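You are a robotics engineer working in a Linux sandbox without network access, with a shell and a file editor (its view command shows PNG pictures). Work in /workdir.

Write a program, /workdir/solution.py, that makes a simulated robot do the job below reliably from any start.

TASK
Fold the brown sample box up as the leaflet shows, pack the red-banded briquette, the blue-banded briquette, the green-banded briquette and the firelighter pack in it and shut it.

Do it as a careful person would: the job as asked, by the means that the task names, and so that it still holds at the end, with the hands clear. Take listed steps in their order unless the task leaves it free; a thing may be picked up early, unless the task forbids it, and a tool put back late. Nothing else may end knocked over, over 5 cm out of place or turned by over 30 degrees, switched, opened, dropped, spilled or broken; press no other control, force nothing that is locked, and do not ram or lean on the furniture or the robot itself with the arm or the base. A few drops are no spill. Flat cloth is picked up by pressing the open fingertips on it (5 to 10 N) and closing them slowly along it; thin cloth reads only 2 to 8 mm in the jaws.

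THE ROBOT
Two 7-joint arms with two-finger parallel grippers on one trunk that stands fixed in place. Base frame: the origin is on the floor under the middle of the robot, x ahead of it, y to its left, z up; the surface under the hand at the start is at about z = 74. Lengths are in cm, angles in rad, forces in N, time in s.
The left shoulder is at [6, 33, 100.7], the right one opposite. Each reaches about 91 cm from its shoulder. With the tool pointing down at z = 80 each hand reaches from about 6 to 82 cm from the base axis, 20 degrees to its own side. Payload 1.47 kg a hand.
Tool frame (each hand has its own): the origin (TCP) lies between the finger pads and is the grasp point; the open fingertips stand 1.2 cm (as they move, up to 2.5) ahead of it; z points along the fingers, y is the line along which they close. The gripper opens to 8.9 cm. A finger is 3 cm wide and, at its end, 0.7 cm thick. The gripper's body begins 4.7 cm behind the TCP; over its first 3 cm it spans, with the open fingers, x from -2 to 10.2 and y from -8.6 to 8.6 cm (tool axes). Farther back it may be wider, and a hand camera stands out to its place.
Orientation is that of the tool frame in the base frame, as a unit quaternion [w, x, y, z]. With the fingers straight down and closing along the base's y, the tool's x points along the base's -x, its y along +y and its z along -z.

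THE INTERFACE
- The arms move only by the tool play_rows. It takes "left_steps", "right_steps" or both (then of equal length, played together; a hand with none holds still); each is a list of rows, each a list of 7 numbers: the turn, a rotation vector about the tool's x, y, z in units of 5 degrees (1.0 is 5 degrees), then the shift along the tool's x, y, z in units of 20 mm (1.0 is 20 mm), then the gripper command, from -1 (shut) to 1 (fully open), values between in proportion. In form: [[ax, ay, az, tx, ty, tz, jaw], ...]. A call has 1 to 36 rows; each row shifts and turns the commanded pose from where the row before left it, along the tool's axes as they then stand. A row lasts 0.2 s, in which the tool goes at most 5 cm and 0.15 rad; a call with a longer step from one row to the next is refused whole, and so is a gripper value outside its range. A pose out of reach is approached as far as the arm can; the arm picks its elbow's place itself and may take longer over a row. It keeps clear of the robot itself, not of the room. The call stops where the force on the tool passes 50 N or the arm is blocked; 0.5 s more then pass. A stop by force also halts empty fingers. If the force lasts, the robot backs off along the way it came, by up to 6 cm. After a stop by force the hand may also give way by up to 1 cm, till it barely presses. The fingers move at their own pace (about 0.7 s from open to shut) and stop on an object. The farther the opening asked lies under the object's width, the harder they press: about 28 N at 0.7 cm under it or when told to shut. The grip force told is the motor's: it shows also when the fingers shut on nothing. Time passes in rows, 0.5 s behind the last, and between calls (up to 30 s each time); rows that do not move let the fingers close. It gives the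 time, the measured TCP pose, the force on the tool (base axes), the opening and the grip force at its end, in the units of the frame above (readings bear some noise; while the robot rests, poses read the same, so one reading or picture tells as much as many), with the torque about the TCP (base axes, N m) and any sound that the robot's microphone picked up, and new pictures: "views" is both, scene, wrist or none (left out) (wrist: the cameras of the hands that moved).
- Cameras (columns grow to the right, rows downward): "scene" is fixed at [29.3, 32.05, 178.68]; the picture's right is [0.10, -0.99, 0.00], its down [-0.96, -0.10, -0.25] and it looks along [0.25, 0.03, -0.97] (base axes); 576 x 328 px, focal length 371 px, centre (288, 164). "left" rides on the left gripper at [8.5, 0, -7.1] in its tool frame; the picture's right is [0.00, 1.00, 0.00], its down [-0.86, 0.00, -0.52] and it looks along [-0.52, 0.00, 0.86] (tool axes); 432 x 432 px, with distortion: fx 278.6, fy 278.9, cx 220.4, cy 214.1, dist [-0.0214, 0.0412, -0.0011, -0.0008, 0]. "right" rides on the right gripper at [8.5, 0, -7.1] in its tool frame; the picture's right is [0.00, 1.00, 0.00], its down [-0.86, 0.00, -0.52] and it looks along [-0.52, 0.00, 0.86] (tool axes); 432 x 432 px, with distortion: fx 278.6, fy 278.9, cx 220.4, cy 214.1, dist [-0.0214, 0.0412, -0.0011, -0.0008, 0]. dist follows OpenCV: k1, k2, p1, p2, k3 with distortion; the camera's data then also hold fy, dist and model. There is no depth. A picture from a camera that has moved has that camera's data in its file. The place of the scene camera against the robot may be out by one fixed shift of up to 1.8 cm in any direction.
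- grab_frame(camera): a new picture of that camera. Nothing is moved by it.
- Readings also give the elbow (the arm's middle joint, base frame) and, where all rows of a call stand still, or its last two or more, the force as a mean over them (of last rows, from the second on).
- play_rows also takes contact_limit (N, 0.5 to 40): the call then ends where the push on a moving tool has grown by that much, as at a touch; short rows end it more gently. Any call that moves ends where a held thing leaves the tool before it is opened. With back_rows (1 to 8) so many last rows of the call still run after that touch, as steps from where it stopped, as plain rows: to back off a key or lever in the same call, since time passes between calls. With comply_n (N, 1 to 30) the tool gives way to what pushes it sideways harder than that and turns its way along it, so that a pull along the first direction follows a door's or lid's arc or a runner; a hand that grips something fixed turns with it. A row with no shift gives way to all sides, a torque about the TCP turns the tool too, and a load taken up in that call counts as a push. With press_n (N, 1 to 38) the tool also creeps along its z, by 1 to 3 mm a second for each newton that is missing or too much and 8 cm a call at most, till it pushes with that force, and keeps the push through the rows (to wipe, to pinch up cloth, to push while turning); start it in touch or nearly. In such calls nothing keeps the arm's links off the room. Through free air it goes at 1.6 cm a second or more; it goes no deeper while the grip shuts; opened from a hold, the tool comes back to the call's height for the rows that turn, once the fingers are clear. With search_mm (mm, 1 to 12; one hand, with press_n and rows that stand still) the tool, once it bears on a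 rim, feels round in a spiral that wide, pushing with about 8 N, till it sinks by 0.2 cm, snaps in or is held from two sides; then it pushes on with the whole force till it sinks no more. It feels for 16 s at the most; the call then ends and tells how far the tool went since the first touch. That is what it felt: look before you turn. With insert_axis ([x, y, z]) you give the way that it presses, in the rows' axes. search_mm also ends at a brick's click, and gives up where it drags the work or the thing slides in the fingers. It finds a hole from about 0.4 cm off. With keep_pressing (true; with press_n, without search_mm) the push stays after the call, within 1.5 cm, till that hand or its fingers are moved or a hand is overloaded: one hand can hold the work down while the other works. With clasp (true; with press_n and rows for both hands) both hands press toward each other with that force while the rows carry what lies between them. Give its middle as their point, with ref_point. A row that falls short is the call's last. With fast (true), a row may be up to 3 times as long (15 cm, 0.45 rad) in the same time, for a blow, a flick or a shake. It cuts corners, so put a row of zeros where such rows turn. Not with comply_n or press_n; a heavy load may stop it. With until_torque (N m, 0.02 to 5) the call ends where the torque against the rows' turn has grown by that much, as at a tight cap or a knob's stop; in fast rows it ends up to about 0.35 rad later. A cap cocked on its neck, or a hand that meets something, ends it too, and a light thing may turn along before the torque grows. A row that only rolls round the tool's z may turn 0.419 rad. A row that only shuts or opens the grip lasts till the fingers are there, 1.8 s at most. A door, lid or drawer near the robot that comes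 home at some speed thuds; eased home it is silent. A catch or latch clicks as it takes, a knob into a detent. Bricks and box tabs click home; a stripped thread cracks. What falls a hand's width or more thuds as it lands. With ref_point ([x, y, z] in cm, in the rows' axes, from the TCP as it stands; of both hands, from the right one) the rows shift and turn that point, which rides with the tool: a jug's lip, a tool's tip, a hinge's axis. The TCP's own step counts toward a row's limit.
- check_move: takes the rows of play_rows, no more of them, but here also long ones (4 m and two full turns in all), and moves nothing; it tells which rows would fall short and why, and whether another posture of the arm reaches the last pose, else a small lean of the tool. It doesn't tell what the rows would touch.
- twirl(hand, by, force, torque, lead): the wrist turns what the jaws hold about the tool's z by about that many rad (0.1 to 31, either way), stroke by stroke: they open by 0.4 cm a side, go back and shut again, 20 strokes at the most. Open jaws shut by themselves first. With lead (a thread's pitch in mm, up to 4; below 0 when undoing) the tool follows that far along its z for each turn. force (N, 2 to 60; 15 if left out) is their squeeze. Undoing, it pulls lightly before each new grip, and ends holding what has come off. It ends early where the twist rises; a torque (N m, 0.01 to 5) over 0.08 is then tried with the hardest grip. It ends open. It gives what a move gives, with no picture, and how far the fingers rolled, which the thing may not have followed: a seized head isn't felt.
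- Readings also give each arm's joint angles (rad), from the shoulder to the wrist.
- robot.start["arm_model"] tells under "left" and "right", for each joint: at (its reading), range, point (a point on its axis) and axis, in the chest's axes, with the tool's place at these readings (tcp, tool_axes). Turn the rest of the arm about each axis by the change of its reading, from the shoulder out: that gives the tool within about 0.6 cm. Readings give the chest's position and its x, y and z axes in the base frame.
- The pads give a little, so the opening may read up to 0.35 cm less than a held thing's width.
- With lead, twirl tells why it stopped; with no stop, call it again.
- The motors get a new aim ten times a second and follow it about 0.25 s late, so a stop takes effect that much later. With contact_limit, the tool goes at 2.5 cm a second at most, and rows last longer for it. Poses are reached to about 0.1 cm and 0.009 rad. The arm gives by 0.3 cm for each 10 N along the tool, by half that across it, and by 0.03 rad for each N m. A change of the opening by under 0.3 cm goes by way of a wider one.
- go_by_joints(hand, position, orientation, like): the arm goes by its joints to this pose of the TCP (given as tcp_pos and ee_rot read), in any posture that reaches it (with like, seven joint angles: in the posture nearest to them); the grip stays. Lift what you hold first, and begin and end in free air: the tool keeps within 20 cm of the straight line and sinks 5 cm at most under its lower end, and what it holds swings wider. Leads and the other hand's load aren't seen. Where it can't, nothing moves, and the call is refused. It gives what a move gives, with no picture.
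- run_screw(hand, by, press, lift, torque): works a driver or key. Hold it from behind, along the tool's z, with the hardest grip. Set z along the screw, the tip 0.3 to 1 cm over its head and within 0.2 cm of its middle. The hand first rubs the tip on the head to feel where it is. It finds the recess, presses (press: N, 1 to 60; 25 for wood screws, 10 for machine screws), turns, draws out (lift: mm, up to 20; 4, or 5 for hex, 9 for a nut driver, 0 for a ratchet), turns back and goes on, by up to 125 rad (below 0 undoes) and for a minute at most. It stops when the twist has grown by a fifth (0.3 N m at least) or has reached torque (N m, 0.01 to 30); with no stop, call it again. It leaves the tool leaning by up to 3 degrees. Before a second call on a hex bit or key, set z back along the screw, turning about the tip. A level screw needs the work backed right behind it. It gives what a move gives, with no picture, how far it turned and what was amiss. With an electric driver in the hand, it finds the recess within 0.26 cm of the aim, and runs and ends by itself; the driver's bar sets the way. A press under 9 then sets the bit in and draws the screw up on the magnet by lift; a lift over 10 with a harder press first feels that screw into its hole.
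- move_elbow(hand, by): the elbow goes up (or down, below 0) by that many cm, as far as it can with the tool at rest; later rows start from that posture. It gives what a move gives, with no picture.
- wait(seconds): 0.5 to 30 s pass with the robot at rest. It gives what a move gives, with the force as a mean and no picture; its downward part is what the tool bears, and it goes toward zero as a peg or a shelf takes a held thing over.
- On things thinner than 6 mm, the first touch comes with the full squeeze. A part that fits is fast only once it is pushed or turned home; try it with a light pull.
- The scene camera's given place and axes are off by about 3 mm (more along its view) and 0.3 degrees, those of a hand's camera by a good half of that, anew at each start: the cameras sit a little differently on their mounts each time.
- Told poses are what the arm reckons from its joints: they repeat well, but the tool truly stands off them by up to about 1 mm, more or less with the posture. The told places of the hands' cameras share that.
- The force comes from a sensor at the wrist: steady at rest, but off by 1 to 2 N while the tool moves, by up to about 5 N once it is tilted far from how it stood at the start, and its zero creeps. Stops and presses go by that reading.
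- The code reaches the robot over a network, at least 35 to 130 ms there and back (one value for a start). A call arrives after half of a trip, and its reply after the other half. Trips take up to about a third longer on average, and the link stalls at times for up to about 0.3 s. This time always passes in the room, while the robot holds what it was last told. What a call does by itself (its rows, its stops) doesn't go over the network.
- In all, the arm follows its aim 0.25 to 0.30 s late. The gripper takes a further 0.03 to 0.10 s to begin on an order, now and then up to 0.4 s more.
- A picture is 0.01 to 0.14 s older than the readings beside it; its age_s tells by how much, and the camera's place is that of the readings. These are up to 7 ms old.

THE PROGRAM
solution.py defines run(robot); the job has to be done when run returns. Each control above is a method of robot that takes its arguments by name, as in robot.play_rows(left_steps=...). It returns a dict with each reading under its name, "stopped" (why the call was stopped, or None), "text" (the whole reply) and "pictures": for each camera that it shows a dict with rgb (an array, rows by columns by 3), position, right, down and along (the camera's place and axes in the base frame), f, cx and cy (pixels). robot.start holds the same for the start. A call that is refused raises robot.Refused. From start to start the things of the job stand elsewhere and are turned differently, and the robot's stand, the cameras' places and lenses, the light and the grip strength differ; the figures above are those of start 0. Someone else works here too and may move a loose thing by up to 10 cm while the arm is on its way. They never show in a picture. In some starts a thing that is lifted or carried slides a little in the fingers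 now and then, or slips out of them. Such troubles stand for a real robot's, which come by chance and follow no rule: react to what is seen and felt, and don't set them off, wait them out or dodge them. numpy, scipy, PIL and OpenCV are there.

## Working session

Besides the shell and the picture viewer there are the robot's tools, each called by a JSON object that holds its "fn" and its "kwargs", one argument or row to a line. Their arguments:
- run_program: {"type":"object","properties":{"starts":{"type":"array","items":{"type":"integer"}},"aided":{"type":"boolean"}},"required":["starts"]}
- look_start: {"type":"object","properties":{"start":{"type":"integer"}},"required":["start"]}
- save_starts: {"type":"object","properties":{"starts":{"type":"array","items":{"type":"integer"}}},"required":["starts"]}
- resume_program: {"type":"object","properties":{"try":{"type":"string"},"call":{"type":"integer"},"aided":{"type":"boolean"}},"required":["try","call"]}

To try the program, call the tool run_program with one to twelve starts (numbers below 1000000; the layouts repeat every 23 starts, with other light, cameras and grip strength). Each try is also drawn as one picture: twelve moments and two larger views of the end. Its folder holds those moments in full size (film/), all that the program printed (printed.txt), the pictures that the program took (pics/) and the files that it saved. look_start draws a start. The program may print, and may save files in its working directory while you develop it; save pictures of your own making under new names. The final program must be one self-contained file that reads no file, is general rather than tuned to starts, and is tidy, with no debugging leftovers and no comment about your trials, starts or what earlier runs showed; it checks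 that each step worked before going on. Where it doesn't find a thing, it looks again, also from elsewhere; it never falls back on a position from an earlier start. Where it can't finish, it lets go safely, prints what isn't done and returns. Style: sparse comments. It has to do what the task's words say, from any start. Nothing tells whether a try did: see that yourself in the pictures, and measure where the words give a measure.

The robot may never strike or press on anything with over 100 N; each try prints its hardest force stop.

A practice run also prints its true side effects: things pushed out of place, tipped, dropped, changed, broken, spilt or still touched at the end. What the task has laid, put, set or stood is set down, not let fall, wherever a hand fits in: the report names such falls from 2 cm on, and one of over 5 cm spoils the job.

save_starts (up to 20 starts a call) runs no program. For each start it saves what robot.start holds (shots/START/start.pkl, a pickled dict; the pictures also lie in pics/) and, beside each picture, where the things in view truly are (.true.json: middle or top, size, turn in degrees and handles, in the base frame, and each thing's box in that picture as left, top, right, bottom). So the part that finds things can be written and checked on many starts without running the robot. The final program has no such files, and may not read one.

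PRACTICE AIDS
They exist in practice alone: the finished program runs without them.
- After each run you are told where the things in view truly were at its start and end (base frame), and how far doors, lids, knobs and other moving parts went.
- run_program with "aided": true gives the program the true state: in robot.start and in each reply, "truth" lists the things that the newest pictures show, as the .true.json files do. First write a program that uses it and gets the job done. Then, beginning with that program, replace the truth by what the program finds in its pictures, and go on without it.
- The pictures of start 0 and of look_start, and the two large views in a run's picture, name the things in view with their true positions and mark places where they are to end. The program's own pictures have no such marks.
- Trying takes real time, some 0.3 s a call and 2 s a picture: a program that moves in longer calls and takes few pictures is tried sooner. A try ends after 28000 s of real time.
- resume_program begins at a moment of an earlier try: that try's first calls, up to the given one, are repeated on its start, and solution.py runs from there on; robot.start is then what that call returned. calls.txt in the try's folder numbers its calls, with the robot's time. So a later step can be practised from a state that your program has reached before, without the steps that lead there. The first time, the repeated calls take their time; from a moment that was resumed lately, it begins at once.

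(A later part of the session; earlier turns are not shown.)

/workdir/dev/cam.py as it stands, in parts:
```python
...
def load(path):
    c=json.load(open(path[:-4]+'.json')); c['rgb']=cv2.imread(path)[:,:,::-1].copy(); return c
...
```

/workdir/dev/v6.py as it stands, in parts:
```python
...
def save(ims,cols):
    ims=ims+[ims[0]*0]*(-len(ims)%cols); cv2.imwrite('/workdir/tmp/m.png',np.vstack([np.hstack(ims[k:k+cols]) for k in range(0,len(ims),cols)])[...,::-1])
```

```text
truly, parts that move: brown sample box left front ear turns from 90 (shut) to 0 (open) degrees: -0 at the start, -78.8 to 142.1 on the way, 89.6 at the end; brown sample box inner wall turns from 90 (shut) to 0 (open) degrees: -0 at the start, -0 to 108 on the way, 93.5 at the end; brown sample box left side turns from 90 (shut) to 0 (open) degrees: 0 at the start, 0 to 161.4 on the way, 89.6 at the end; brown sample box wall top turns from 90 (shut) to 0 (open) degrees: -0 at the start, -0 to 97.5 on the way, 85.7 at the end; brown sample box front wall turns from 90 (shut) to 0 (open) degrees: -0 at the start, -0.2 to 90.5 on the way, 89.4 at the end; brown sample box right front ear turns from 90 (shut) to 0 (open) degrees: -0 at the start, -78.4 to 145.6 on the way, 89.6 at the end; brown sample box left back ear turns from 90 (shut) to 0 (open) degrees: 0 at the start, -78.9 to 167.3 on the way, 89.8 at the end; brown sample box right side turns from 90 (shut) to 0 (open) degrees: 0 at the start, 0 to 161 on the way, 89.6 at the end

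start 1015: the program ran to its end; ended at 1080 s after 605 calls; force stops 0; side effects: none; picture: runs/057_start1015/film.png
truly, at the start (base frame, cm): brown sample box middle [57.8, 9.8, 74.1], turned -63.0 degrees; red-banded briquette middle [65.9, 44.3, 75.7], turned -70.0 degrees; brown sample box inside top [58.0, 9.9, 74.3], turned -63.0 degrees; blue-banded briquette middle [48.4, 53.2, 75.7], turned -37.0 degrees; green-banded briquette middle [39.6, 32.9, 75.7], turned 89.0 degrees; firelighter pack middle [47.4, 31.1, 75.3], turned 115.0 degrees; brown sample box inner wall middle [44.1, 2.7, 74.1], turned to -0.0 degrees (shut 90.0, open 0.0); brown sample box wall top middle [46.6, 4.0, 74.1], turned to -0.0 degrees (shut 90.0, open 0.0); brown sample box front wall middle [49.0, 5.3, 74.1], turned to -0.0 degrees (shut 90.0, open 0.0); brown sample box left front ear middle [43.1, 16.4, 74.1], turned to -0.0 degrees (shut 90.0, open 0.0); brown sample box right front ear middle [54.7, -6.0, 74.1], turned to -0.0 degrees (shut 90.0, open 0.0); brown sample box left side middle [52.0, 21.0, 74.1], turned to 0.0 degrees (shut 90.0, open 0.0); brown sample box right side middle [63.6, -1.4, 74.1], turned to 0.0 degrees (shut 90.0, open 0.0); brown sample box left back ear middle [60.7, 25.5, 74.1], turned to 0.0 degrees (shut 90.0, open 0.0); brown sample box back wall middle [66.6, 14.4, 74.1], turned to -0.0 degrees (shut 90.0, open 0.0)
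truly, at the end (base frame, cm): brown sample box middle [49.7, 8.7, 74.1], turned 91.0 degrees; red-banded briquette middle [50.0, 1.5, 76.1], turned 1.0 degrees; brown sample box inside top [49.5, 8.7, 74.3], turned 91.0 degrees; blue-banded briquette middle [49.4, 5.5, 76.1], turned 1.0 degrees; green-banded briquette middle [49.5, 9.1, 76.1], turned 1.0 degrees; firelighter pack middle [49.7, 14.5, 75.6], turned -180.0 degrees; folded green t-shirt middle [60.7, -27.0, 77.1], turned -89.0 degrees; brown sample box left lid wing middle [49.4, -1.0, 77.3], turned to 89.9 degrees (shut 90.0, open 0.0); brown sample box left side middle [49.8, -1.5, 76.6], turned to 89.6 degrees (shut 90.0, open 0.0); brown sample box left back ear middle [42.7, 1.2, 76.6], turned to 89.8 degrees (shut 90.0, open 0.0); folded green t-shirt middle [61.0, -26.5, 75.0], turned -91.0 degrees; brown sample box right lid wing middle [49.2, 18.4, 77.3], turned to 90.1 degrees (shut 90.0, open 0.0); brown sample box right side middle [49.6, 18.8, 76.6], turned to 89.6 degrees (shut 90.0, open 0.0); brown sample box right back ear middle [42.5, 16.0, 76.6], turned to 89.8 degrees (shut 90.0, open 0.0); brown sample box lid middle [49.0, 8.7, 79.1], turned to 91.8 degrees (shut 90.0, open 0.0); brown sample box back wall middle [42.2, 8.6, 76.6], turned to 87.4 degrees (shut 90.0, open 0.0)
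truly, parts that move: brown sample box inner wall turns from 90 (shut) to 0 (open) degrees: -0 at the start, -0 to 110.3 on the way, 93 at the end; brown sample box wall top turns from 90 (shut) to 0 (open) degrees: -0 at the start, -0 to 97.4 on the way, 86.1 at the end; brown sample box front wall turns from 90 (shut) to 0 (open) degrees: -0 at the start, -0.2 to 90.6 on the way, 89.4 at the end; brown sample box left front ear turns from 90 (shut) to 0 (open) degrees: -0 at the start, -78.9 to 143.1 on the way, 89.6 at the end; brown sample box right front ear turns from 90 (shut) to 0 (open) degrees: -0 at the start, -78.7 to 145.4 on the way, 89.6 at the end; brown sample box left side turns from 90 (shut) to 0 (open) degrees: 0 at the start, 0 to 161.4 on the way, 89.6 at the end; brown sample box right side turns from 90 (shut) to 0 (open) degrees: 0 at the start, 0 to 161.1 on the way, 89.6 at the end; brown sample box left back ear turns from 90 (shut) to 0 (open) degrees: 0 at the start, -78.9 to 167.1 on the way, 89.8 at the end

start 1016: the program ran to its end; ended at 999 s after 534 calls; force stops 0; side effects: none; picture: runs/057_start1016/film.png
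truly, at the start (base frame, cm): brown sample box middle [53.1, 6.2, 74.1], turned -108.0 degrees; red-banded briquette middle [47.2, 29.8, 75.7], turned -3.0 degrees; brown sample box inside top [53.2, 6.2, 74.3], turned -108.0 degrees; blue-banded briquette middle [40.9, 45.5, 75.7], turned 52.0 degrees; green-banded briquette middle [63.8, 30.6, 75.7], turned -13.0 degrees; firelighter pack middle [50.7, 43.2, 75.3], turned 96.0 degrees; brown sample box wall top middle [41.0, 10.1, 74.1], turned to -0.0 degrees (shut 90.0, open 0.0); brown sample box inner wall middle [38.4, 10.9, 74.1], turned to 0.0 degrees (shut 90.0, open 0.0); brown sample box front wall middle [43.6, 9.2, 74.1], turned to -0.0 degrees (shut 90.0, open 0.0); brown sample box right front ear middle [39.7, -2.7, 74.1], turned to -0.0 degrees (shut 90.0, open 0.0); brown sample box right side middle [49.2, -5.8, 74.1], turned to 0.0 degrees (shut 90.0, open 0.0); brown sample box left front ear middle [47.4, 21.3, 74.1], turned to -0.0 degrees (shut 90.0, open 0.0); brown sample box left side middle [56.9, 18.2, 74.1], turned to 0.0 degrees (shut 90.0, open 0.0); brown sample box back wall middle [62.5, 3.2, 74.1], turned to -0.0 degrees (shut 90.0, open 0.0); brown sample box right back ear middle [58.6, -8.8, 74.1], turned to 0.0 degrees (shut 90.0, open 0.0); brown sample box left back ear middle [66.2, 15.2, 74.1], turned to 0.0 degrees (shut 90.0, open 0.0)
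truly, at the end (base frame, cm): brown sample box middle [49.7, 8.5, 74.1], turned 90.0 degrees; red-banded briquette middle [50.0, 1.8, 76.1], turned 1.0 degrees; brown sample box inside top [49.5, 8.5, 74.3], turned 90.0 degrees; blue-banded briquette middle [49.9, 5.8, 76.1], turned 1.0 degrees; green-banded briquette middle [49.7, 9.4, 76.1], turned 1.0 degrees; firelighter pack middle [49.8, 14.7, 75.6], turned 0.0 degrees; folded green t-shirt middle [60.7, -27.0, 77.1], turned -89.0 degrees; brown sample box left lid wing middle [49.4, -1.2, 77.3], turned to 89.7 degrees (shut 90.0, open 0.0); brown sample box left side middle [49.8, -1.6, 76.6], turned to 89.6 degrees (shut 90.0, open 0.0); brown sample box left back ear middle [42.7, 1.1, 76.6], turned to 90.8 degrees (shut 90.0, open 0.0); folded green t-shirt middle [61.0, -26.5, 75.0], turned -91.0 degrees; brown sample box right lid wing middle [49.3, 18.2, 77.3], turned to 91.9 degrees (shut 90.0, open 0.0); brown sample box right side middle [49.6, 18.7, 76.6], turned to 89.7 degrees (shut 90.0, open 0.0); brown sample box right back ear middle [42.6, 15.9, 76.6], turned to 90.9 degrees (shut 90.0, open 0.0); brown sample box lid middle [49.0, 8.5, 79.1], turned to 91.7 degrees (shut 90.0, open 0.0); brown sample box back wall middle [42.2, 8.5, 76.6], turned to 87.5 degrees (shut 90.0, open 0.0)
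truly, parts that move: brown sample box wall top turns from 90 (shut) to 0 (open) degrees: -0 at the start, -0 to 97.2 on the way, 84.9 at the end; brown sample box inner wall turns from 90 (shut) to 0 (open) degrees: 0 at the start, 0 to 106.3 on the way, 94.2 at the end; brown sample box front wall turns from 90 (shut) to 0 (open) degrees: -0 at the start, -0.4 to 90.6 on the way, 89.4 at the end; brown sample box right front ear turns from 90 (shut) to 0 (open) degrees: -0 at the start, -78.1 to 144.8 on the way, 89.6 at the end; brown sample box right side turns from 90 (shut) to 0 (open) degrees: 0 at the start, 0 to 160.9 on the way, 89.7 at the end; brown sample box left front ear turns from 90 (shut) to 0 (open) degrees: -0 at the start, -78.8 to 143.9 on the way, 89.6 at the end; brown sample box left side turns from 90 (shut) to 0 (open) degrees: 0 at the start, 0 to 161.3 on the way, 89.6 at the end; brown sample box back wall turns from 90 (shut) to 0 (open) degrees: -0 at the start, -0.1 to 87.5 on the way, 87.5 at the end

start 1017: the program ran to its end; ended at 924 s after 505 calls; force stops 0; side effects: none; picture: runs/057_start1017/film.png
truly, at the start (base frame, cm): brown sample box middle [53.7, 6.8, 74.1], turned -96.0 degrees; red-banded briquette middle [41.2, 46.7, 75.7], turned 137.0 degrees; brown sample box inside top [53.8, 6.8, 74.3], turned -96.0 degrees; blue-banded briquette middle [70.8, 41.6, 75.7], turned -82.0 degrees; green-banded briquette middle [52.3, 36.7, 75.7], turned 144.0 degrees; firelighter pack middle [62.9, 47.1, 75.3], turned -75.0 degrees; brown sample box front wall middle [43.8, 7.8, 74.1], turned to -0.0 degrees (shut 90.0, open 0.0); brown sample box wall top middle [41.1, 8.1, 74.1],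 turned to -0.0 degrees (shut 90.0, open 0.0); brown sample box inner wall middle [38.3, 8.3, 74.1], turned to -0.0 degrees (shut 90.0, open 0.0); brown sample box right front ear middle [42.5, -4.7, 74.1], turned to -0.0 degrees (shut 90.0, open 0.0); brown sample box right side middle [52.4, -5.7, 74.1], turned to 0.0 degrees (shut 90.0, open 0.0); brown sample box left front ear middle [45.0, 20.3, 74.1], turned to -0.0 degrees (shut 90.0, open 0.0); brown sample box left side middle [54.9, 19.4, 74.1], turned to 0.0 degrees (shut 90.0, open 0.0); brown sample box back wall middle [63.5, 5.8, 74.1], turned to -0.0 degrees (shut 90.0, open 0.0); brown sample box right back ear middle [62.2, -6.7, 74.1], turned to 0.0 degrees (shut 90.0, open 0.0); brown sample box left back ear middle [64.7, 18.4, 74.1], turned to 0.0 degrees (shut 90.0, open 0.0)
truly, at the end (base frame, cm): brown sample box middle [49.7, 8.5, 74.1], turned 91.0 degrees; red-banded briquette middle [49.9, 1.6, 76.1], turned -178.0 degrees; brown sample box inside top [49.5, 8.5, 74.3], turned 91.0 degrees; blue-banded briquette middle [49.7, 5.6, 76.1], turned 1.0 degrees; green-banded briquette middle [49.5, 9.1, 76.1], turned -179.0 degrees; firelighter pack middle [49.7, 14.3, 75.6], turned 1.0 degrees; folded green t-shirt middle [60.7, -27.0, 77.1], turned -89.0 degrees; brown sample box left lid wing middle [49.4, -1.2, 77.3], turned to 89.6 degrees (shut 90.0, open 0.0); brown sample box left side middle [49.8, -1.7, 76.6], turned to 89.6 degrees (shut 90.0, open 0.0); brown sample box left back ear middle [42.7, 1.0, 76.6], turned to 89.4 degrees (shut 90.0, open 0.0); folded green t-shirt middle [61.0, -26.6, 75.0], turned -91.0 degrees; brown sample box right lid wing middle [49.1, 18.2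, 77.3], turned to 90.2 degrees (shut 90.0, open 0.0); brown sample box right side middle [49.5, 18.7, 76.6], turned to 89.6 degrees (shut 90.0, open 0.0); brown sample box right back ear middle [42.5, 15.8, 76.6], turned to 89.4 degrees (shut 90.0, open 0.0); brown sample box back wall middle [42.1, 8.4, 76.6], turned to 87.3 degrees (shut 90.0, open 0.0); brown sample box lid middle [48.9, 8.5, 79.2], turned to 91.5 degrees (shut 90.0, open 0.0)
truly, parts that move: brown sample box front wall turns from 90 (shut) to 0 (open) degrees: -0 at the start, -0.3 to 90.6 on the way, 89.4 at the end; brown sample box wall top turns from 90 (shut) to 0 (open) degrees: -0 at the start, -0 to 97.6 on the way, 86.4 at the end; brown sample box inner wall turns from 90 (shut) to 0 (open) degrees: -0 at the start, -0 to 110.1 on the way, 92.7 at the end; brown sample box right front ear turns from 90 (shut) to 0 (open) degrees: -0 at the start, -78.9 to 147.9 on the way, 89.6 at the end; brown sample box right side turns from 90 (shut) to 0 (open) degrees: 0 at the start, 0 to 161.1 on the way, 89.6 at the end; brown sample box left front ear turns from 90 (shut) to 0 (open) degrees: -0 at the start, -78.9 to 146.5 on the way, 89.6 at the end; brown sample box left side turns from 90 (shut) to 0 (open) degrees: 0 at the start, 0 to 161.4 on the way, 89.6 at the end; brown sample box back wall turns from 90 (shut) to 0 (open) degrees: -0 at the start, -1.9 to 87.3 on the way, 87.3 at the end

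start 1018: the program ran to its end; ended at 1042 s after 554 calls; force stops 0; side effects: none; picture: runs/057_start1018/film.png
truly, at the start (base frame, cm): brown sample box middle [47.6, 15.9, 74.1], turned -111.0 degrees; red-banded briquette middle [41.8, 37.1, 75.7], turned 142.0 degrees; brown sample box inside top [47.8, 15.9, 74.3], turned -111.0 degrees; blue-banded briquette middle [53.6, 53.5, 75.7], turned 2.0 degrees; green-banded briquette middle [62.2, 59.4, 75.7], turned 178.0 degrees; firelighter pack middle [62.1, 40.7, 75.3], turned -23.0 degrees; brown sample box left front ear middle [42.7, 31.3, 74.1], turned to -0.0 degrees (shut 90.0, open 0.0); brown sample box inner wall middle [33.2, 21.4, 74.1], turned to -0.0 degrees (shut 90.0, open 0.0); brown sample box wall top middle [35.8, 20.4, 74.1], turned to -0.0 degrees (shut 90.0, open 0.0); brown sample box front wall middle [38.4, 19.5, 74.1], turned to -0.0 degrees (shut 90.0, open 0.0); brown sample box left side middle [52.1, 27.7, 74.1], turned to 0.0 degrees (shut 90.0, open 0.0); brown sample box right front ear middle [33.8, 7.7, 74.1], turned to -0.0 degrees (shut 90.0, open 0.0); brown sample box right side middle [43.1, 4.2, 74.1], turned to 0.0 degrees (shut 90.0, open 0.0); brown sample box right back ear middle [52.3, 0.7, 74.1], turned to 0.0 degrees (shut 90.0, open 0.0); brown sample box back wall middle [56.8, 12.4, 74.1], turned to -0.0 degrees (shut 90.0, open 0.0); brown sample box left back ear middle [61.3, 24.2, 74.1], turned to 0.0 degrees (shut 90.0, open 0.0)
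truly, at the end (base frame, cm): brown sample box middle [48.9, 13.7, 74.1], turned 91.0 degrees; red-banded briquette middle [49.5, 7.2, 76.0], turned -178.0 degrees; brown sample box inside top [48.8, 13.7, 74.3], turned 91.0 degrees; blue-banded briquette middle [48.8, 10.7, 76.1], turned 2.0 degrees; green-banded briquette middle [48.7, 14.3, 76.1], turned -178.0 degrees; firelighter pack middle [48.8, 19.5, 75.6], turned 1.0 degrees; folded green t-shirt middle [60.7, -22.0, 77.1], turned -89.0 degrees; brown sample box left lid wing middle [48.7, 4.0, 77.4], turned to 90.6 degrees (shut 90.0, open 0.0); brown sample box left side middle [49.1, 3.5, 76.6], turned to 89.6 degrees (shut 90.0, open 0.0); brown sample box left back ear middle [41.9, 6.2, 76.6], turned to 89.8 degrees (shut 90.0, open 0.0); folded green t-shirt middle [61.0, -21.5, 75.0], turned -91.0 degrees; brown sample box right lid wing middle [48.4, 23.4, 77.4], turned to 91.3 degrees (shut 90.0, open 0.0); brown sample box right side middle [48.8, 23.9, 76.6], turned to 89.6 degrees (shut 90.0, open 0.0); brown sample box right back ear middle [41.8, 21.0, 76.6], turned to 89.8 degrees (shut 90.0, open 0.0); brown sample box lid middle [48.2, 13.7, 79.2], turned to 91.3 degrees (shut 90.0, open 0.0); brown sample box back wall middle [41.4, 13.6, 76.6], turned to 87.3 degrees (shut 90.0, open 0.0)
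truly, parts that move: brown sample box left front ear turns from 90 (shut) to 0 (open) degrees: -0 at the start, -78.9 to 144.2 on the way, 89.6 at the end; brown sample box inner wall turns from 90 (shut) to 0 (open) degrees: -0 at the start, -0 to 108.8 on the way, 93.8 at the end; brown sample box wall top turns from 90 (shut) to 0 (open) degrees: -0 at the start, -0 to 96.8 on the way, 85.3 at the end; brown sample box front wall turns from 90 (shut) to 0 (open) degrees: -0 at the start, -0.2 to 90.6 on the way, 89.4 at the end; brown sample box left side turns from 90 (shut) to 0 (open) degrees: 0 at the start, 0 to 161.4 on the way, 89.6 at the end; brown sample box right front ear turns from 90 (shut) to 0 (open) degrees: -0 at the start, -78.2 to 143.8 on the way, 89.6 at the end; brown sample box right side turns from 90 (shut) to 0 (open) degrees: 0 at the start, 0 to 160.9 on the way, 89.6 at the end; brown sample box right back ear turns from 90 (shut) to 0 (open) degrees: 0 at the start, -78.2 to 171.3 on the way, 89.8 at the end

start 1019: the program ran to its end; ended at 1167 s after 666 calls; force stops 0; side effects: none; picture: runs/057_start1019/film.png
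truly, at the start (base frame, cm): brown sample box middle [53.3, 24.1, 74.1], turned -57.0 degrees; red-banded briquette middle [42.2, 57.7, 75.7], turned 113.0 degrees; brown sample box inside top [53.4, 24.2, 74.3], turned -57.0 degrees; blue-banded briquette middle [57.1, 50.9, 75.7], turned 162.0 degrees; green-banded briquette middle [42.1, 45.2, 75.7], turned -94.0 degrees; firelighter pack middle [69.5, 56.7, 75.3], turned 10.0 degrees; brown sample box right front ear middle [51.7, 8.1, 74.1], turned to -0.0 degrees (shut 90.0, open 0.0); brown sample box right side middle [60.1, 13.5, 74.1], turned to 0.0 degrees (shut 90.0, open 0.0); folded green t-shirt middle [60.7, -17.0, 77.1], turned -89.0 degrees; folded green t-shirt middle [61.0, -16.6, 75.0], turned -91.0 degrees; brown sample box wall top middle [42.6, 17.2, 74.1], turned to -0.0 degrees (shut 90.0, open 0.0); brown sample box inner wall middle [40.3, 15.7, 74.1], turned to -0.0 degrees (shut 90.0, open 0.0); brown sample box front wall middle [45.0, 18.7, 74.1], turned to -0.0 degrees (shut 90.0, open 0.0); brown sample box right back ear middle [68.4, 18.9, 74.1], turned to 0.0 degrees (shut 90.0, open 0.0); brown sample box back wall middle [61.6, 29.5, 74.1], turned to -0.0 degrees (shut 90.0, open 0.0); brown sample box left front ear middle [38.0, 29.2, 74.1], turned to -0.0 degrees (shut 90.0, open 0.0)
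truly, at the end (base frame, cm): brown sample box middle [49.5, 18.4, 74.1], turned 90.0 degrees; red-banded briquette middle [49.7, 11.7, 76.1], turned 0.0 degrees; brown sample box inside top [49.4, 18.4, 74.3], turned 90.0 degrees; blue-banded briquette middle [49.4, 15.2, 76.0], turned -180.0 degrees; green-banded briquette middle [49.2, 19.6, 76.0], turned 180.0 degrees; firelighter pack middle [71.9, 66.0, 75.3], turned 24.0 degrees; brown sample box left lid wing middle [32.9, 8.7, 82.2], turned to 89.7 degrees (shut 90.0, open 0.0); folded green t-shirt middle [60.7, -17.0, 77.1], turned -89.0 degrees; brown sample box left side middle [49.5, 8.3, 76.6], turned to 89.6 degrees (shut 90.0, open 0.0); brown sample box left back ear middle [42.5, 11.0, 76.6], turned to 91.5 degrees (shut 90.0, open 0.0); folded green t-shirt middle [61.0, -16.6, 75.0], turned -91.0 degrees; brown sample box right lid wing middle [32.9, 28.1, 82.2], turned to 91.2 degrees (shut 90.0, open 0.0); brown sample box lid flap middle [26.5, 18.5, 86.2], turned to 62.7 degrees (shut 90.0, open 0.0); brown sample box lid middle [32.1, 18.5, 80.5], turned to -0.3 degrees (shut 90.0, open 0.0); brown sample box right side middle [49.5, 28.6, 76.6], turned to 89.1 degrees (shut 90.0, open 0.0); brown sample box right back ear middle [42.6, 25.9, 76.6], turned to 92.2 degrees (shut 90.0, open 0.0)
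truly, parts that move: brown sample box right front ear turns from 90 (shut) to 0 (open) degrees: -0 at the start, -78 to 146.2 on the way, 89.6 at the end; brown sample box right side turns from 90 (shut) to 0 (open) degrees: 0 at the start, 0 to 160.9 on the way, 89.1 at the end; brown sample box wall top turns from 90 (shut) to 0 (open) degrees: -0 at the start, -0 to 96.8 on the way, 87 at the end; brown sample box inner wall turns from 90 (shut) to 0 (open) degrees: -0 at the start, -0 to 109.7 on the way, 92.2 at the end; brown sample box front wall turns from 90 (shut) to 0 (open) degrees: -0 at the start, -0.4 to 90.6 on the way, 89.4 at the end; brown sample box right back ear turns from 90 (shut) to 0 (open) degrees: 0 at the start, -78 to 169.8 on the way, 92.2 at the end; brown sample box back wall turns from 90 (shut) to 0 (open) degrees: -0 at the start, -0.1 to 32.9 on the way, 32.6 at the end; brown sample box left front ear turns from 90 (shut) to 0 (open) degrees: -0 at the start, -78.8 to 145.4 on the way, 89.6 at the end
Trouble: stopped in row 12 (left hand): the force on the tool changed by as much as was asked; the commanded pose now lies on the row's line, as far along as the tool got
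Trouble: the firelighter pack is not between the fingers
Trouble: the firelighter pack was not found
Trouble: the firelighter pack was not found
Trouble: the firelighter pack was not found
Stopped: the firelighter pack was not found. Not done: packing the firelighter pack, shutting the lid.

start 1020: the program ran to its end; ended at 1052 s after 563 calls; force stops 0; side effects: none; picture: runs/057_start1020/film.png
truly, at the start (base frame, cm): brown sample box middle [54.7, 13.3, 74.1], turned -125.0 degrees; red-banded briquette middle [42.4, 40.1, 75.7], turned 172.0 degrees; brown sample box inside top [54.9, 13.2, 74.3], turned -125.0 degrees; blue-banded briquette middle [44.6, 49.5, 75.7], turned 17.0 degrees; green-banded briquette middle [62.6, 56.6, 75.7], turned 106.0 degrees; firelighter pack middle [66.0, 43.2, 75.3], turned -90.0 degrees; brown sample box right side middle [47.5, 2.9, 74.1], turned to 0.0 degrees (shut 90.0, open 0.0); brown sample box right front ear middle [39.3, 8.7, 74.1], turned to -0.0 degrees (shut 90.0, open 0.0); brown sample box front wall middle [46.6, 19.0, 74.1], turned to -0.0 degrees (shut 90.0, open 0.0); brown sample box right back ear middle [55.5, -2.7, 74.1], turned to 0.0 degrees (shut 90.0, open 0.0); brown sample box wall top middle [44.4, 20.6, 74.1], turned to 0.0 degrees (shut 90.0, open 0.0); brown sample box inner wall middle [42.1, 22.1, 74.1], turned to 0.0 degrees (shut 90.0, open 0.0); brown sample box back wall middle [62.8, 7.6, 74.1], turned to 0.0 degrees (shut 90.0, open 0.0); brown sample box right lid wing middle [64.0, -7.4, 74.1], turned to 0.0 degrees (shut 90.0, open 0.0); brown sample box left side middle [62.0, 23.6, 74.1], turned to 0.0 degrees (shut 90.0, open 0.0); brown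 sample box left front ear middle [53.8, 29.3, 74.1], turned to -0.0 degrees (shut 90.0, open 0.0)
truly, at the end (base frame, cm): brown sample box middle [49.8, 13.8, 74.1], turned 91.0 degrees; red-banded briquette middle [49.8, 7.2, 76.1], turned -179.0 degrees; brown sample box inside top [49.6, 13.8, 74.3], turned 91.0 degrees; blue-banded briquette middle [49.8, 10.8, 76.1], turned 1.0 degrees; green-banded briquette middle [49.7, 14.6, 76.1], turned 1.0 degrees; firelighter pack middle [50.0, 19.9, 75.6], turned -180.0 degrees; folded green t-shirt middle [60.7, -22.0, 77.1], turned -89.0 degrees; brown sample box left lid wing middle [49.5, 4.1, 77.3], turned to 90.9 degrees (shut 90.0, open 0.0); brown sample box left side middle [49.9, 3.6, 76.6], turned to 89.6 degrees (shut 90.0, open 0.0); brown sample box left back ear middle [42.8, 6.3, 76.6], turned to 90.0 degrees (shut 90.0, open 0.0); folded green t-shirt middle [61.0, -21.5, 75.0], turned -91.0 degrees; brown sample box right lid wing middle [49.3, 23.4, 77.3], turned to 91.2 degrees (shut 90.0, open 0.0); brown sample box right side middle [49.7, 23.9, 76.6], turned to 89.6 degrees (shut 90.0, open 0.0); brown sample box right back ear middle [42.6, 21.1, 76.6], turned to 90.0 degrees (shut 90.0, open 0.0); brown sample box lid middle [49.0, 13.7, 79.1], turned to 91.9 degrees (shut 90.0, open 0.0); brown sample box back wall middle [42.2, 13.7, 76.6], turned to 87.4 degrees (shut 90.0, open 0.0)
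truly, parts that move: brown sample box right side turns from 90 (shut) to 0 (open) degrees: 0 at the start, 0 to 161 on the way, 89.6 at the end; brown sample box right front ear turns from 90 (shut) to 0 (open) degrees: -0 at the start, -78.6 to 146.1 on the way, 89.6 at the end; brown sample box front wall turns from 90 (shut) to 0 (open) degrees: -0 at the start, -0.4 to 90.6 on the way, 89.4 at the end; brown sample box right back ear turns from 90 (shut) to 0 (open) degrees: 0 at the start, -78.6 to 168.3 on the way, 90 at the end; brown sample box wall top turns from 90 (shut) to 0 (open) degrees: 0 at the start, 0 to 96.8 on the way, 86.6 at the end; brown sample box inner wall turns from 90 (shut) to 0 (open) degrees: 0 at the start, 0 to 109.6 on the way, 92.6 at the end; brown sample box back wall turns from 90 (shut) to 0 (open) degrees: 0 at the start, -0.1 to 87.4 on the way, 87.4 at the end; brown sample box right lid wing turns from 90 (shut) to 0 (open) degrees: 0 at the start, 0 to 167.4 on the way, 91.2 at the end

start 1021: the program ran to its end; ended at 903 s after 500 calls; force stops 0; side effects: none; picture: runs/057_start1021/film.png
truly, at the start (base frame, cm): brown sample box middle [55.3, 6.0, 74.1], turned -117.0 degrees; red-banded briquette middle [41.4, 36.1, 75.7], turned 53.0 degrees; brown sample box inside top [55.4, 5.9, 74.3], turned -117.0 degrees; blue-banded briquette middle [41.5, 49.7, 75.7], turned 172.0 degrees; green-banded briquette middle [59.5, 30.5, 75.7], turned 5.0 degrees; firelighter pack middle [52.8, 39.7, 75.3], turned 95.0 degrees; brown sample box right side middle [49.6, -5.3, 74.1], turned to 0.0 degrees (shut 90.0, open 0.0); brown sample box front wall middle [46.5, 10.4, 74.1], turned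 to -0.0 degrees (shut 90.0, open 0.0); brown sample box right front ear middle [40.7, -0.8, 74.1], turned to -0.0 degrees (shut 90.0, open 0.0); brown sample box wall top middle [44.0, 11.7, 74.1], turned to 0.0 degrees (shut 90.0, open 0.0); brown sample box inner wall middle [41.5, 12.9, 74.1], turned to 0.0 degrees (shut 90.0, open 0.0); brown sample box back wall middle [64.1, 1.5, 74.1], turned to -0.0 degrees (shut 90.0, open 0.0); brown sample box right back ear middle [58.3, -9.7, 74.1], turned to 0.0 degrees (shut 90.0, open 0.0); brown sample box left side middle [61.0, 17.2, 74.1], turned to 0.0 degrees (shut 90.0, open 0.0); brown sample box left front ear middle [52.1, 21.7, 74.1], turned to -0.0 degrees (shut 90.0, open 0.0); brown sample box left back ear middle [69.7, 12.7, 74.1], turned to 0.0 degrees (shut 90.0, open 0.0)
truly, at the end (base frame, cm): brown sample box middle [49.8, 8.5, 74.1], turned 91.0 degrees; red-banded briquette middle [49.7, 1.8, 76.1], turned 1.0 degrees; brown sample box inside top [49.6, 8.5, 74.3], turned 91.0 degrees; blue-banded briquette middle [49.8, 5.8, 76.0], turned -179.0 degrees; green-banded briquette middle [49.8, 9.3, 76.1], turned 1.0 degrees; firelighter pack middle [49.7, 14.6, 75.6], turned 1.0 degrees; folded green t-shirt middle [60.7, -27.0, 77.1], turned -89.0 degrees; brown sample box left lid wing middle [49.5, -1.2, 77.3], turned to 90.4 degrees (shut 90.0, open 0.0); brown sample box left side middle [49.9, -1.7, 76.6], turned to 89.6 degrees (shut 90.0, open 0.0); brown sample box left back ear middle [42.8, 1.0, 76.6], turned to 89.8 degrees (shut 90.0, open 0.0); folded green t-shirt middle [61.0, -26.5, 75.0], turned -91.0 degrees; brown sample box right lid wing middle [49.3, 18.2, 77.3], turned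 to 90.1 degrees (shut 90.0, open 0.0); brown sample box right side middle [49.7, 18.7, 76.6], turned to 89.6 degrees (shut 90.0, open 0.0); brown sample box right back ear middle [42.6, 15.8, 76.6], turned to 89.8 degrees (shut 90.0, open 0.0); brown sample box lid middle [49.1, 8.5, 79.1], turned to 91.8 degrees (shut 90.0, open 0.0); brown sample box back wall middle [42.3, 8.4, 76.6], turned to 87.4 degrees (shut 90.0, open 0.0)
truly, parts that move: brown sample box right side turns from 90 (shut) to 0 (open) degrees: 0 at the start, 0 to 161.2 on the way, 89.6 at the end; brown sample box front wall turns from 90 (shut) to 0 (open) degrees: -0 at the start, -0.2 to 90.6 on the way, 89.4 at the end; brown sample box right front ear turns from 90 (shut) to 0 (open) degrees: -0 at the start, -78.8 to 146.5 on the way, 89.6 at the end; brown sample box wall top turns from 90 (shut) to 0 (open) degrees: 0 at the start, 0 to 96.5 on the way, 85.7 at the end; brown sample box inner wall turns from 90 (shut) to 0 (open) degrees: 0 at the start, 0 to 107.2 on the way, 93.4 at the end; brown sample box back wall turns from 90 (shut) to 0 (open) degrees: -0 at the start, -0.1 to 87.4 on the way, 87.4 at the end; brown sample box right back ear turns from 90 (shut) to 0 (open) degrees: 0 at the start, -78.9 to 168.3 on the way, 89.8 at the end; brown sample box left side turns from 90 (shut) to 0 (open) degrees: 0 at the start, 0 to 161.4 on the way, 89.6 at the end

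start 1022: the program ran to its end; ended at 1200 s after 677 calls; force stops 0; side effects: none; picture: runs/057_start1022/film.png
truly, at the start (base frame, cm): brown sample box middle [56.3, 20.1, 74.1], turned 102.0 degrees; red-banded briquette middle [51.4, 64.4, 75.7], turned 103.0 degrees; brown sample box inside top [56.1, 20.0, 74.3], turned 102.0 degrees; blue-banded briquette middle [42.8, 47.6, 75.7], turned 103.0 degrees; green-banded briquette middle [52.4, 47.2, 75.7], turned -72.0 degrees; firelighter pack middle [62.8, 53.5, 75.3], turned 173.0 degrees; brown sample box left back ear middle [49.3, 5.7, 74.1], turned to 0.0 degrees (shut 90.0, open 0.0); brown sample box left lid wing middle [39.6, 4.6, 74.1], turned to 0.0 degrees (shut 90.0, open 0.0); brown sample box back wall middle [46.6, 18.0, 74.1], turned to -0.0 degrees (shut 90.0, open 0.0); brown sample box lid middle [37.5, 16.0, 74.1], turned to -0.0 degrees (shut 90.0, open 0.0); brown sample box left side middle [58.9, 7.7, 74.1], turned to 0.0 degrees (shut 90.0, open 0.0); brown sample box lid flap middle [28.8, 14.1, 74.1], turned to -0.0 degrees (shut 90.0, open 0.0); brown sample box left front ear middle [68.7, 9.8, 74.1], turned to -0.0 degrees (shut 90.0, open 0.0); brown sample box right lid wing middle [34.7, 27.2, 74.1], turned to 0.0 degrees (shut 90.0, open 0.0); brown sample box right back ear middle [44.0, 30.3, 74.1], turned to 0.0 degrees (shut 90.0, open 0.0); folded green t-shirt middle [60.7, -17.0, 77.1], turned -89.0 degrees
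truly, at the end (base frame, cm): brown sample box middle [49.8, 18.6, 74.1], turned 91.0 degrees; red-banded briquette middle [49.7, 12.1, 76.1], turned 1.0 degrees; brown sample box inside top [49.6, 18.6, 74.3], turned 91.0 degrees; blue-banded briquette middle [49.9, 15.9, 76.0], turned 1.0 degrees; green-banded briquette middle [49.7, 19.4, 76.1], turned 1.0 degrees; firelighter pack middle [49.8, 25.0, 75.6], turned -179.0 degrees; folded green t-shirt middle [60.7, -17.0, 77.1], turned -89.0 degrees; brown sample box left lid wing middle [49.5, 8.9, 77.3], turned to 89.0 degrees (shut 90.0, open 0.0); brown sample box left side middle [49.9, 8.5, 76.6], turned to 89.6 degrees (shut 90.0, open 0.0); brown sample box left back ear middle [42.8, 11.1, 76.6], turned to 90.3 degrees (shut 90.0, open 0.0); folded green t-shirt middle [61.0, -16.5, 75.0], turned -91.0 degrees; brown sample box right lid wing middle [49.3, 28.3, 77.3], turned to 90.0 degrees (shut 90.0, open 0.0); brown sample box right side middle [49.7, 28.8, 76.6], turned to 89.6 degrees (shut 90.0, open 0.0); brown sample box right back ear middle [42.7, 26.0, 76.6], turned to 90.3 degrees (shut 90.0, open 0.0); brown sample box lid middle [49.1, 18.6, 79.1], turned to 91.7 degrees (shut 90.0, open 0.0); brown sample box back wall middle [42.3, 18.5, 76.6], turned to 87.4 degrees (shut 90.0, open 0.0)
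truly, parts that move: brown sample box left back ear turns from 90 (shut) to 0 (open) degrees: 0 at the start, -78.5 to 168 on the way, 90.3 at the end; brown sample box left lid wing turns from 90 (shut) to 0 (open) degrees: 0 at the start, 0 to 164.3 on the way, 89 at the end; brown sample box back wall turns from 90 (shut) to 0 (open) degrees: -0 at the start, -0.1 to 87.4 on the way, 87.4 at the end; brown sample box lid turns from 90 (shut) to 0 (open) degrees: -0 at the start, -2.2 to 92.2 on the way, 91.7 at the end; brown sample box left side turns from 90 (shut) to 0 (open) degrees: 0 at the start, 0 to 161 on the way, 89.6 at the end; brown sample box lid flap turns from 90 (shut) to 0 (open) degrees: -0 at the start, -0 to 142.6 on the way, 87.8 at the end; brown sample box left front ear turns from 90 (shut) to 0 (open) degrees: -0 at the start, -78.6 to 146 on the way, 89.6 at the end; brown sample box right lid wing turns from 90 (shut) to 0 (open) degrees: 0 at the start, 0 to 165.4 on the way, 90 at the end
```

```bash
cd /workdir; cat > dev/lastpics.py <<'P'
import sys,glob,json
from PIL import Image, ImageDraw
d=glob.glob(f'runs/{sys.argv[1]}*')[0]; a,b=int(sys.argv[2]),int(sys.argv[3])
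fs=[f for f in sorted(glob.glob(d+'/pics/*.png')) if a<=int(f.split('/')[-1].split('_')[0])<=b and 'scene' not in f][:int(sys.argv[4]) if len(sys.argv)>4 else 12]
W=Image.new('RGB',(4*340,((len(fs)+3)//4)*340))
for i,f in enumerate(fs):
    im=Image.open(f).convert('RGB').resize((340,340),Image.LANCZOS); j=json.load(open(f[:-3]+'json')); ImageDraw.Draw(im).text((4,4),f.split('/')[-1]+str(j['position']),fill='yellow'); W.paste(im,(i%4*340,i//4*340))
W.save('tmp/last.png')
P
ls runs/057_start1019/pics | sed 's/\..*//' | uniq | tail -42 | tr '\n' ' '; python3 dev/lastpics.py 057_start1019 555 690
```

```text
501_left 505_left 521_left 532_left 536_left 552_left 563_left 575_left 579_left 593_left 597_left 601_left 605_left 609_left 612_left 615_left 618_left 622_left 625_left 629_left 638_left 643_left 647_left 650_left 653_left 656_left 661_left 664_left 668_left 677_left 681_left 686_left 689_left 693_left 696_left 700_left 703_left 706_left 709_left 713_left 716_left 720_left 
```

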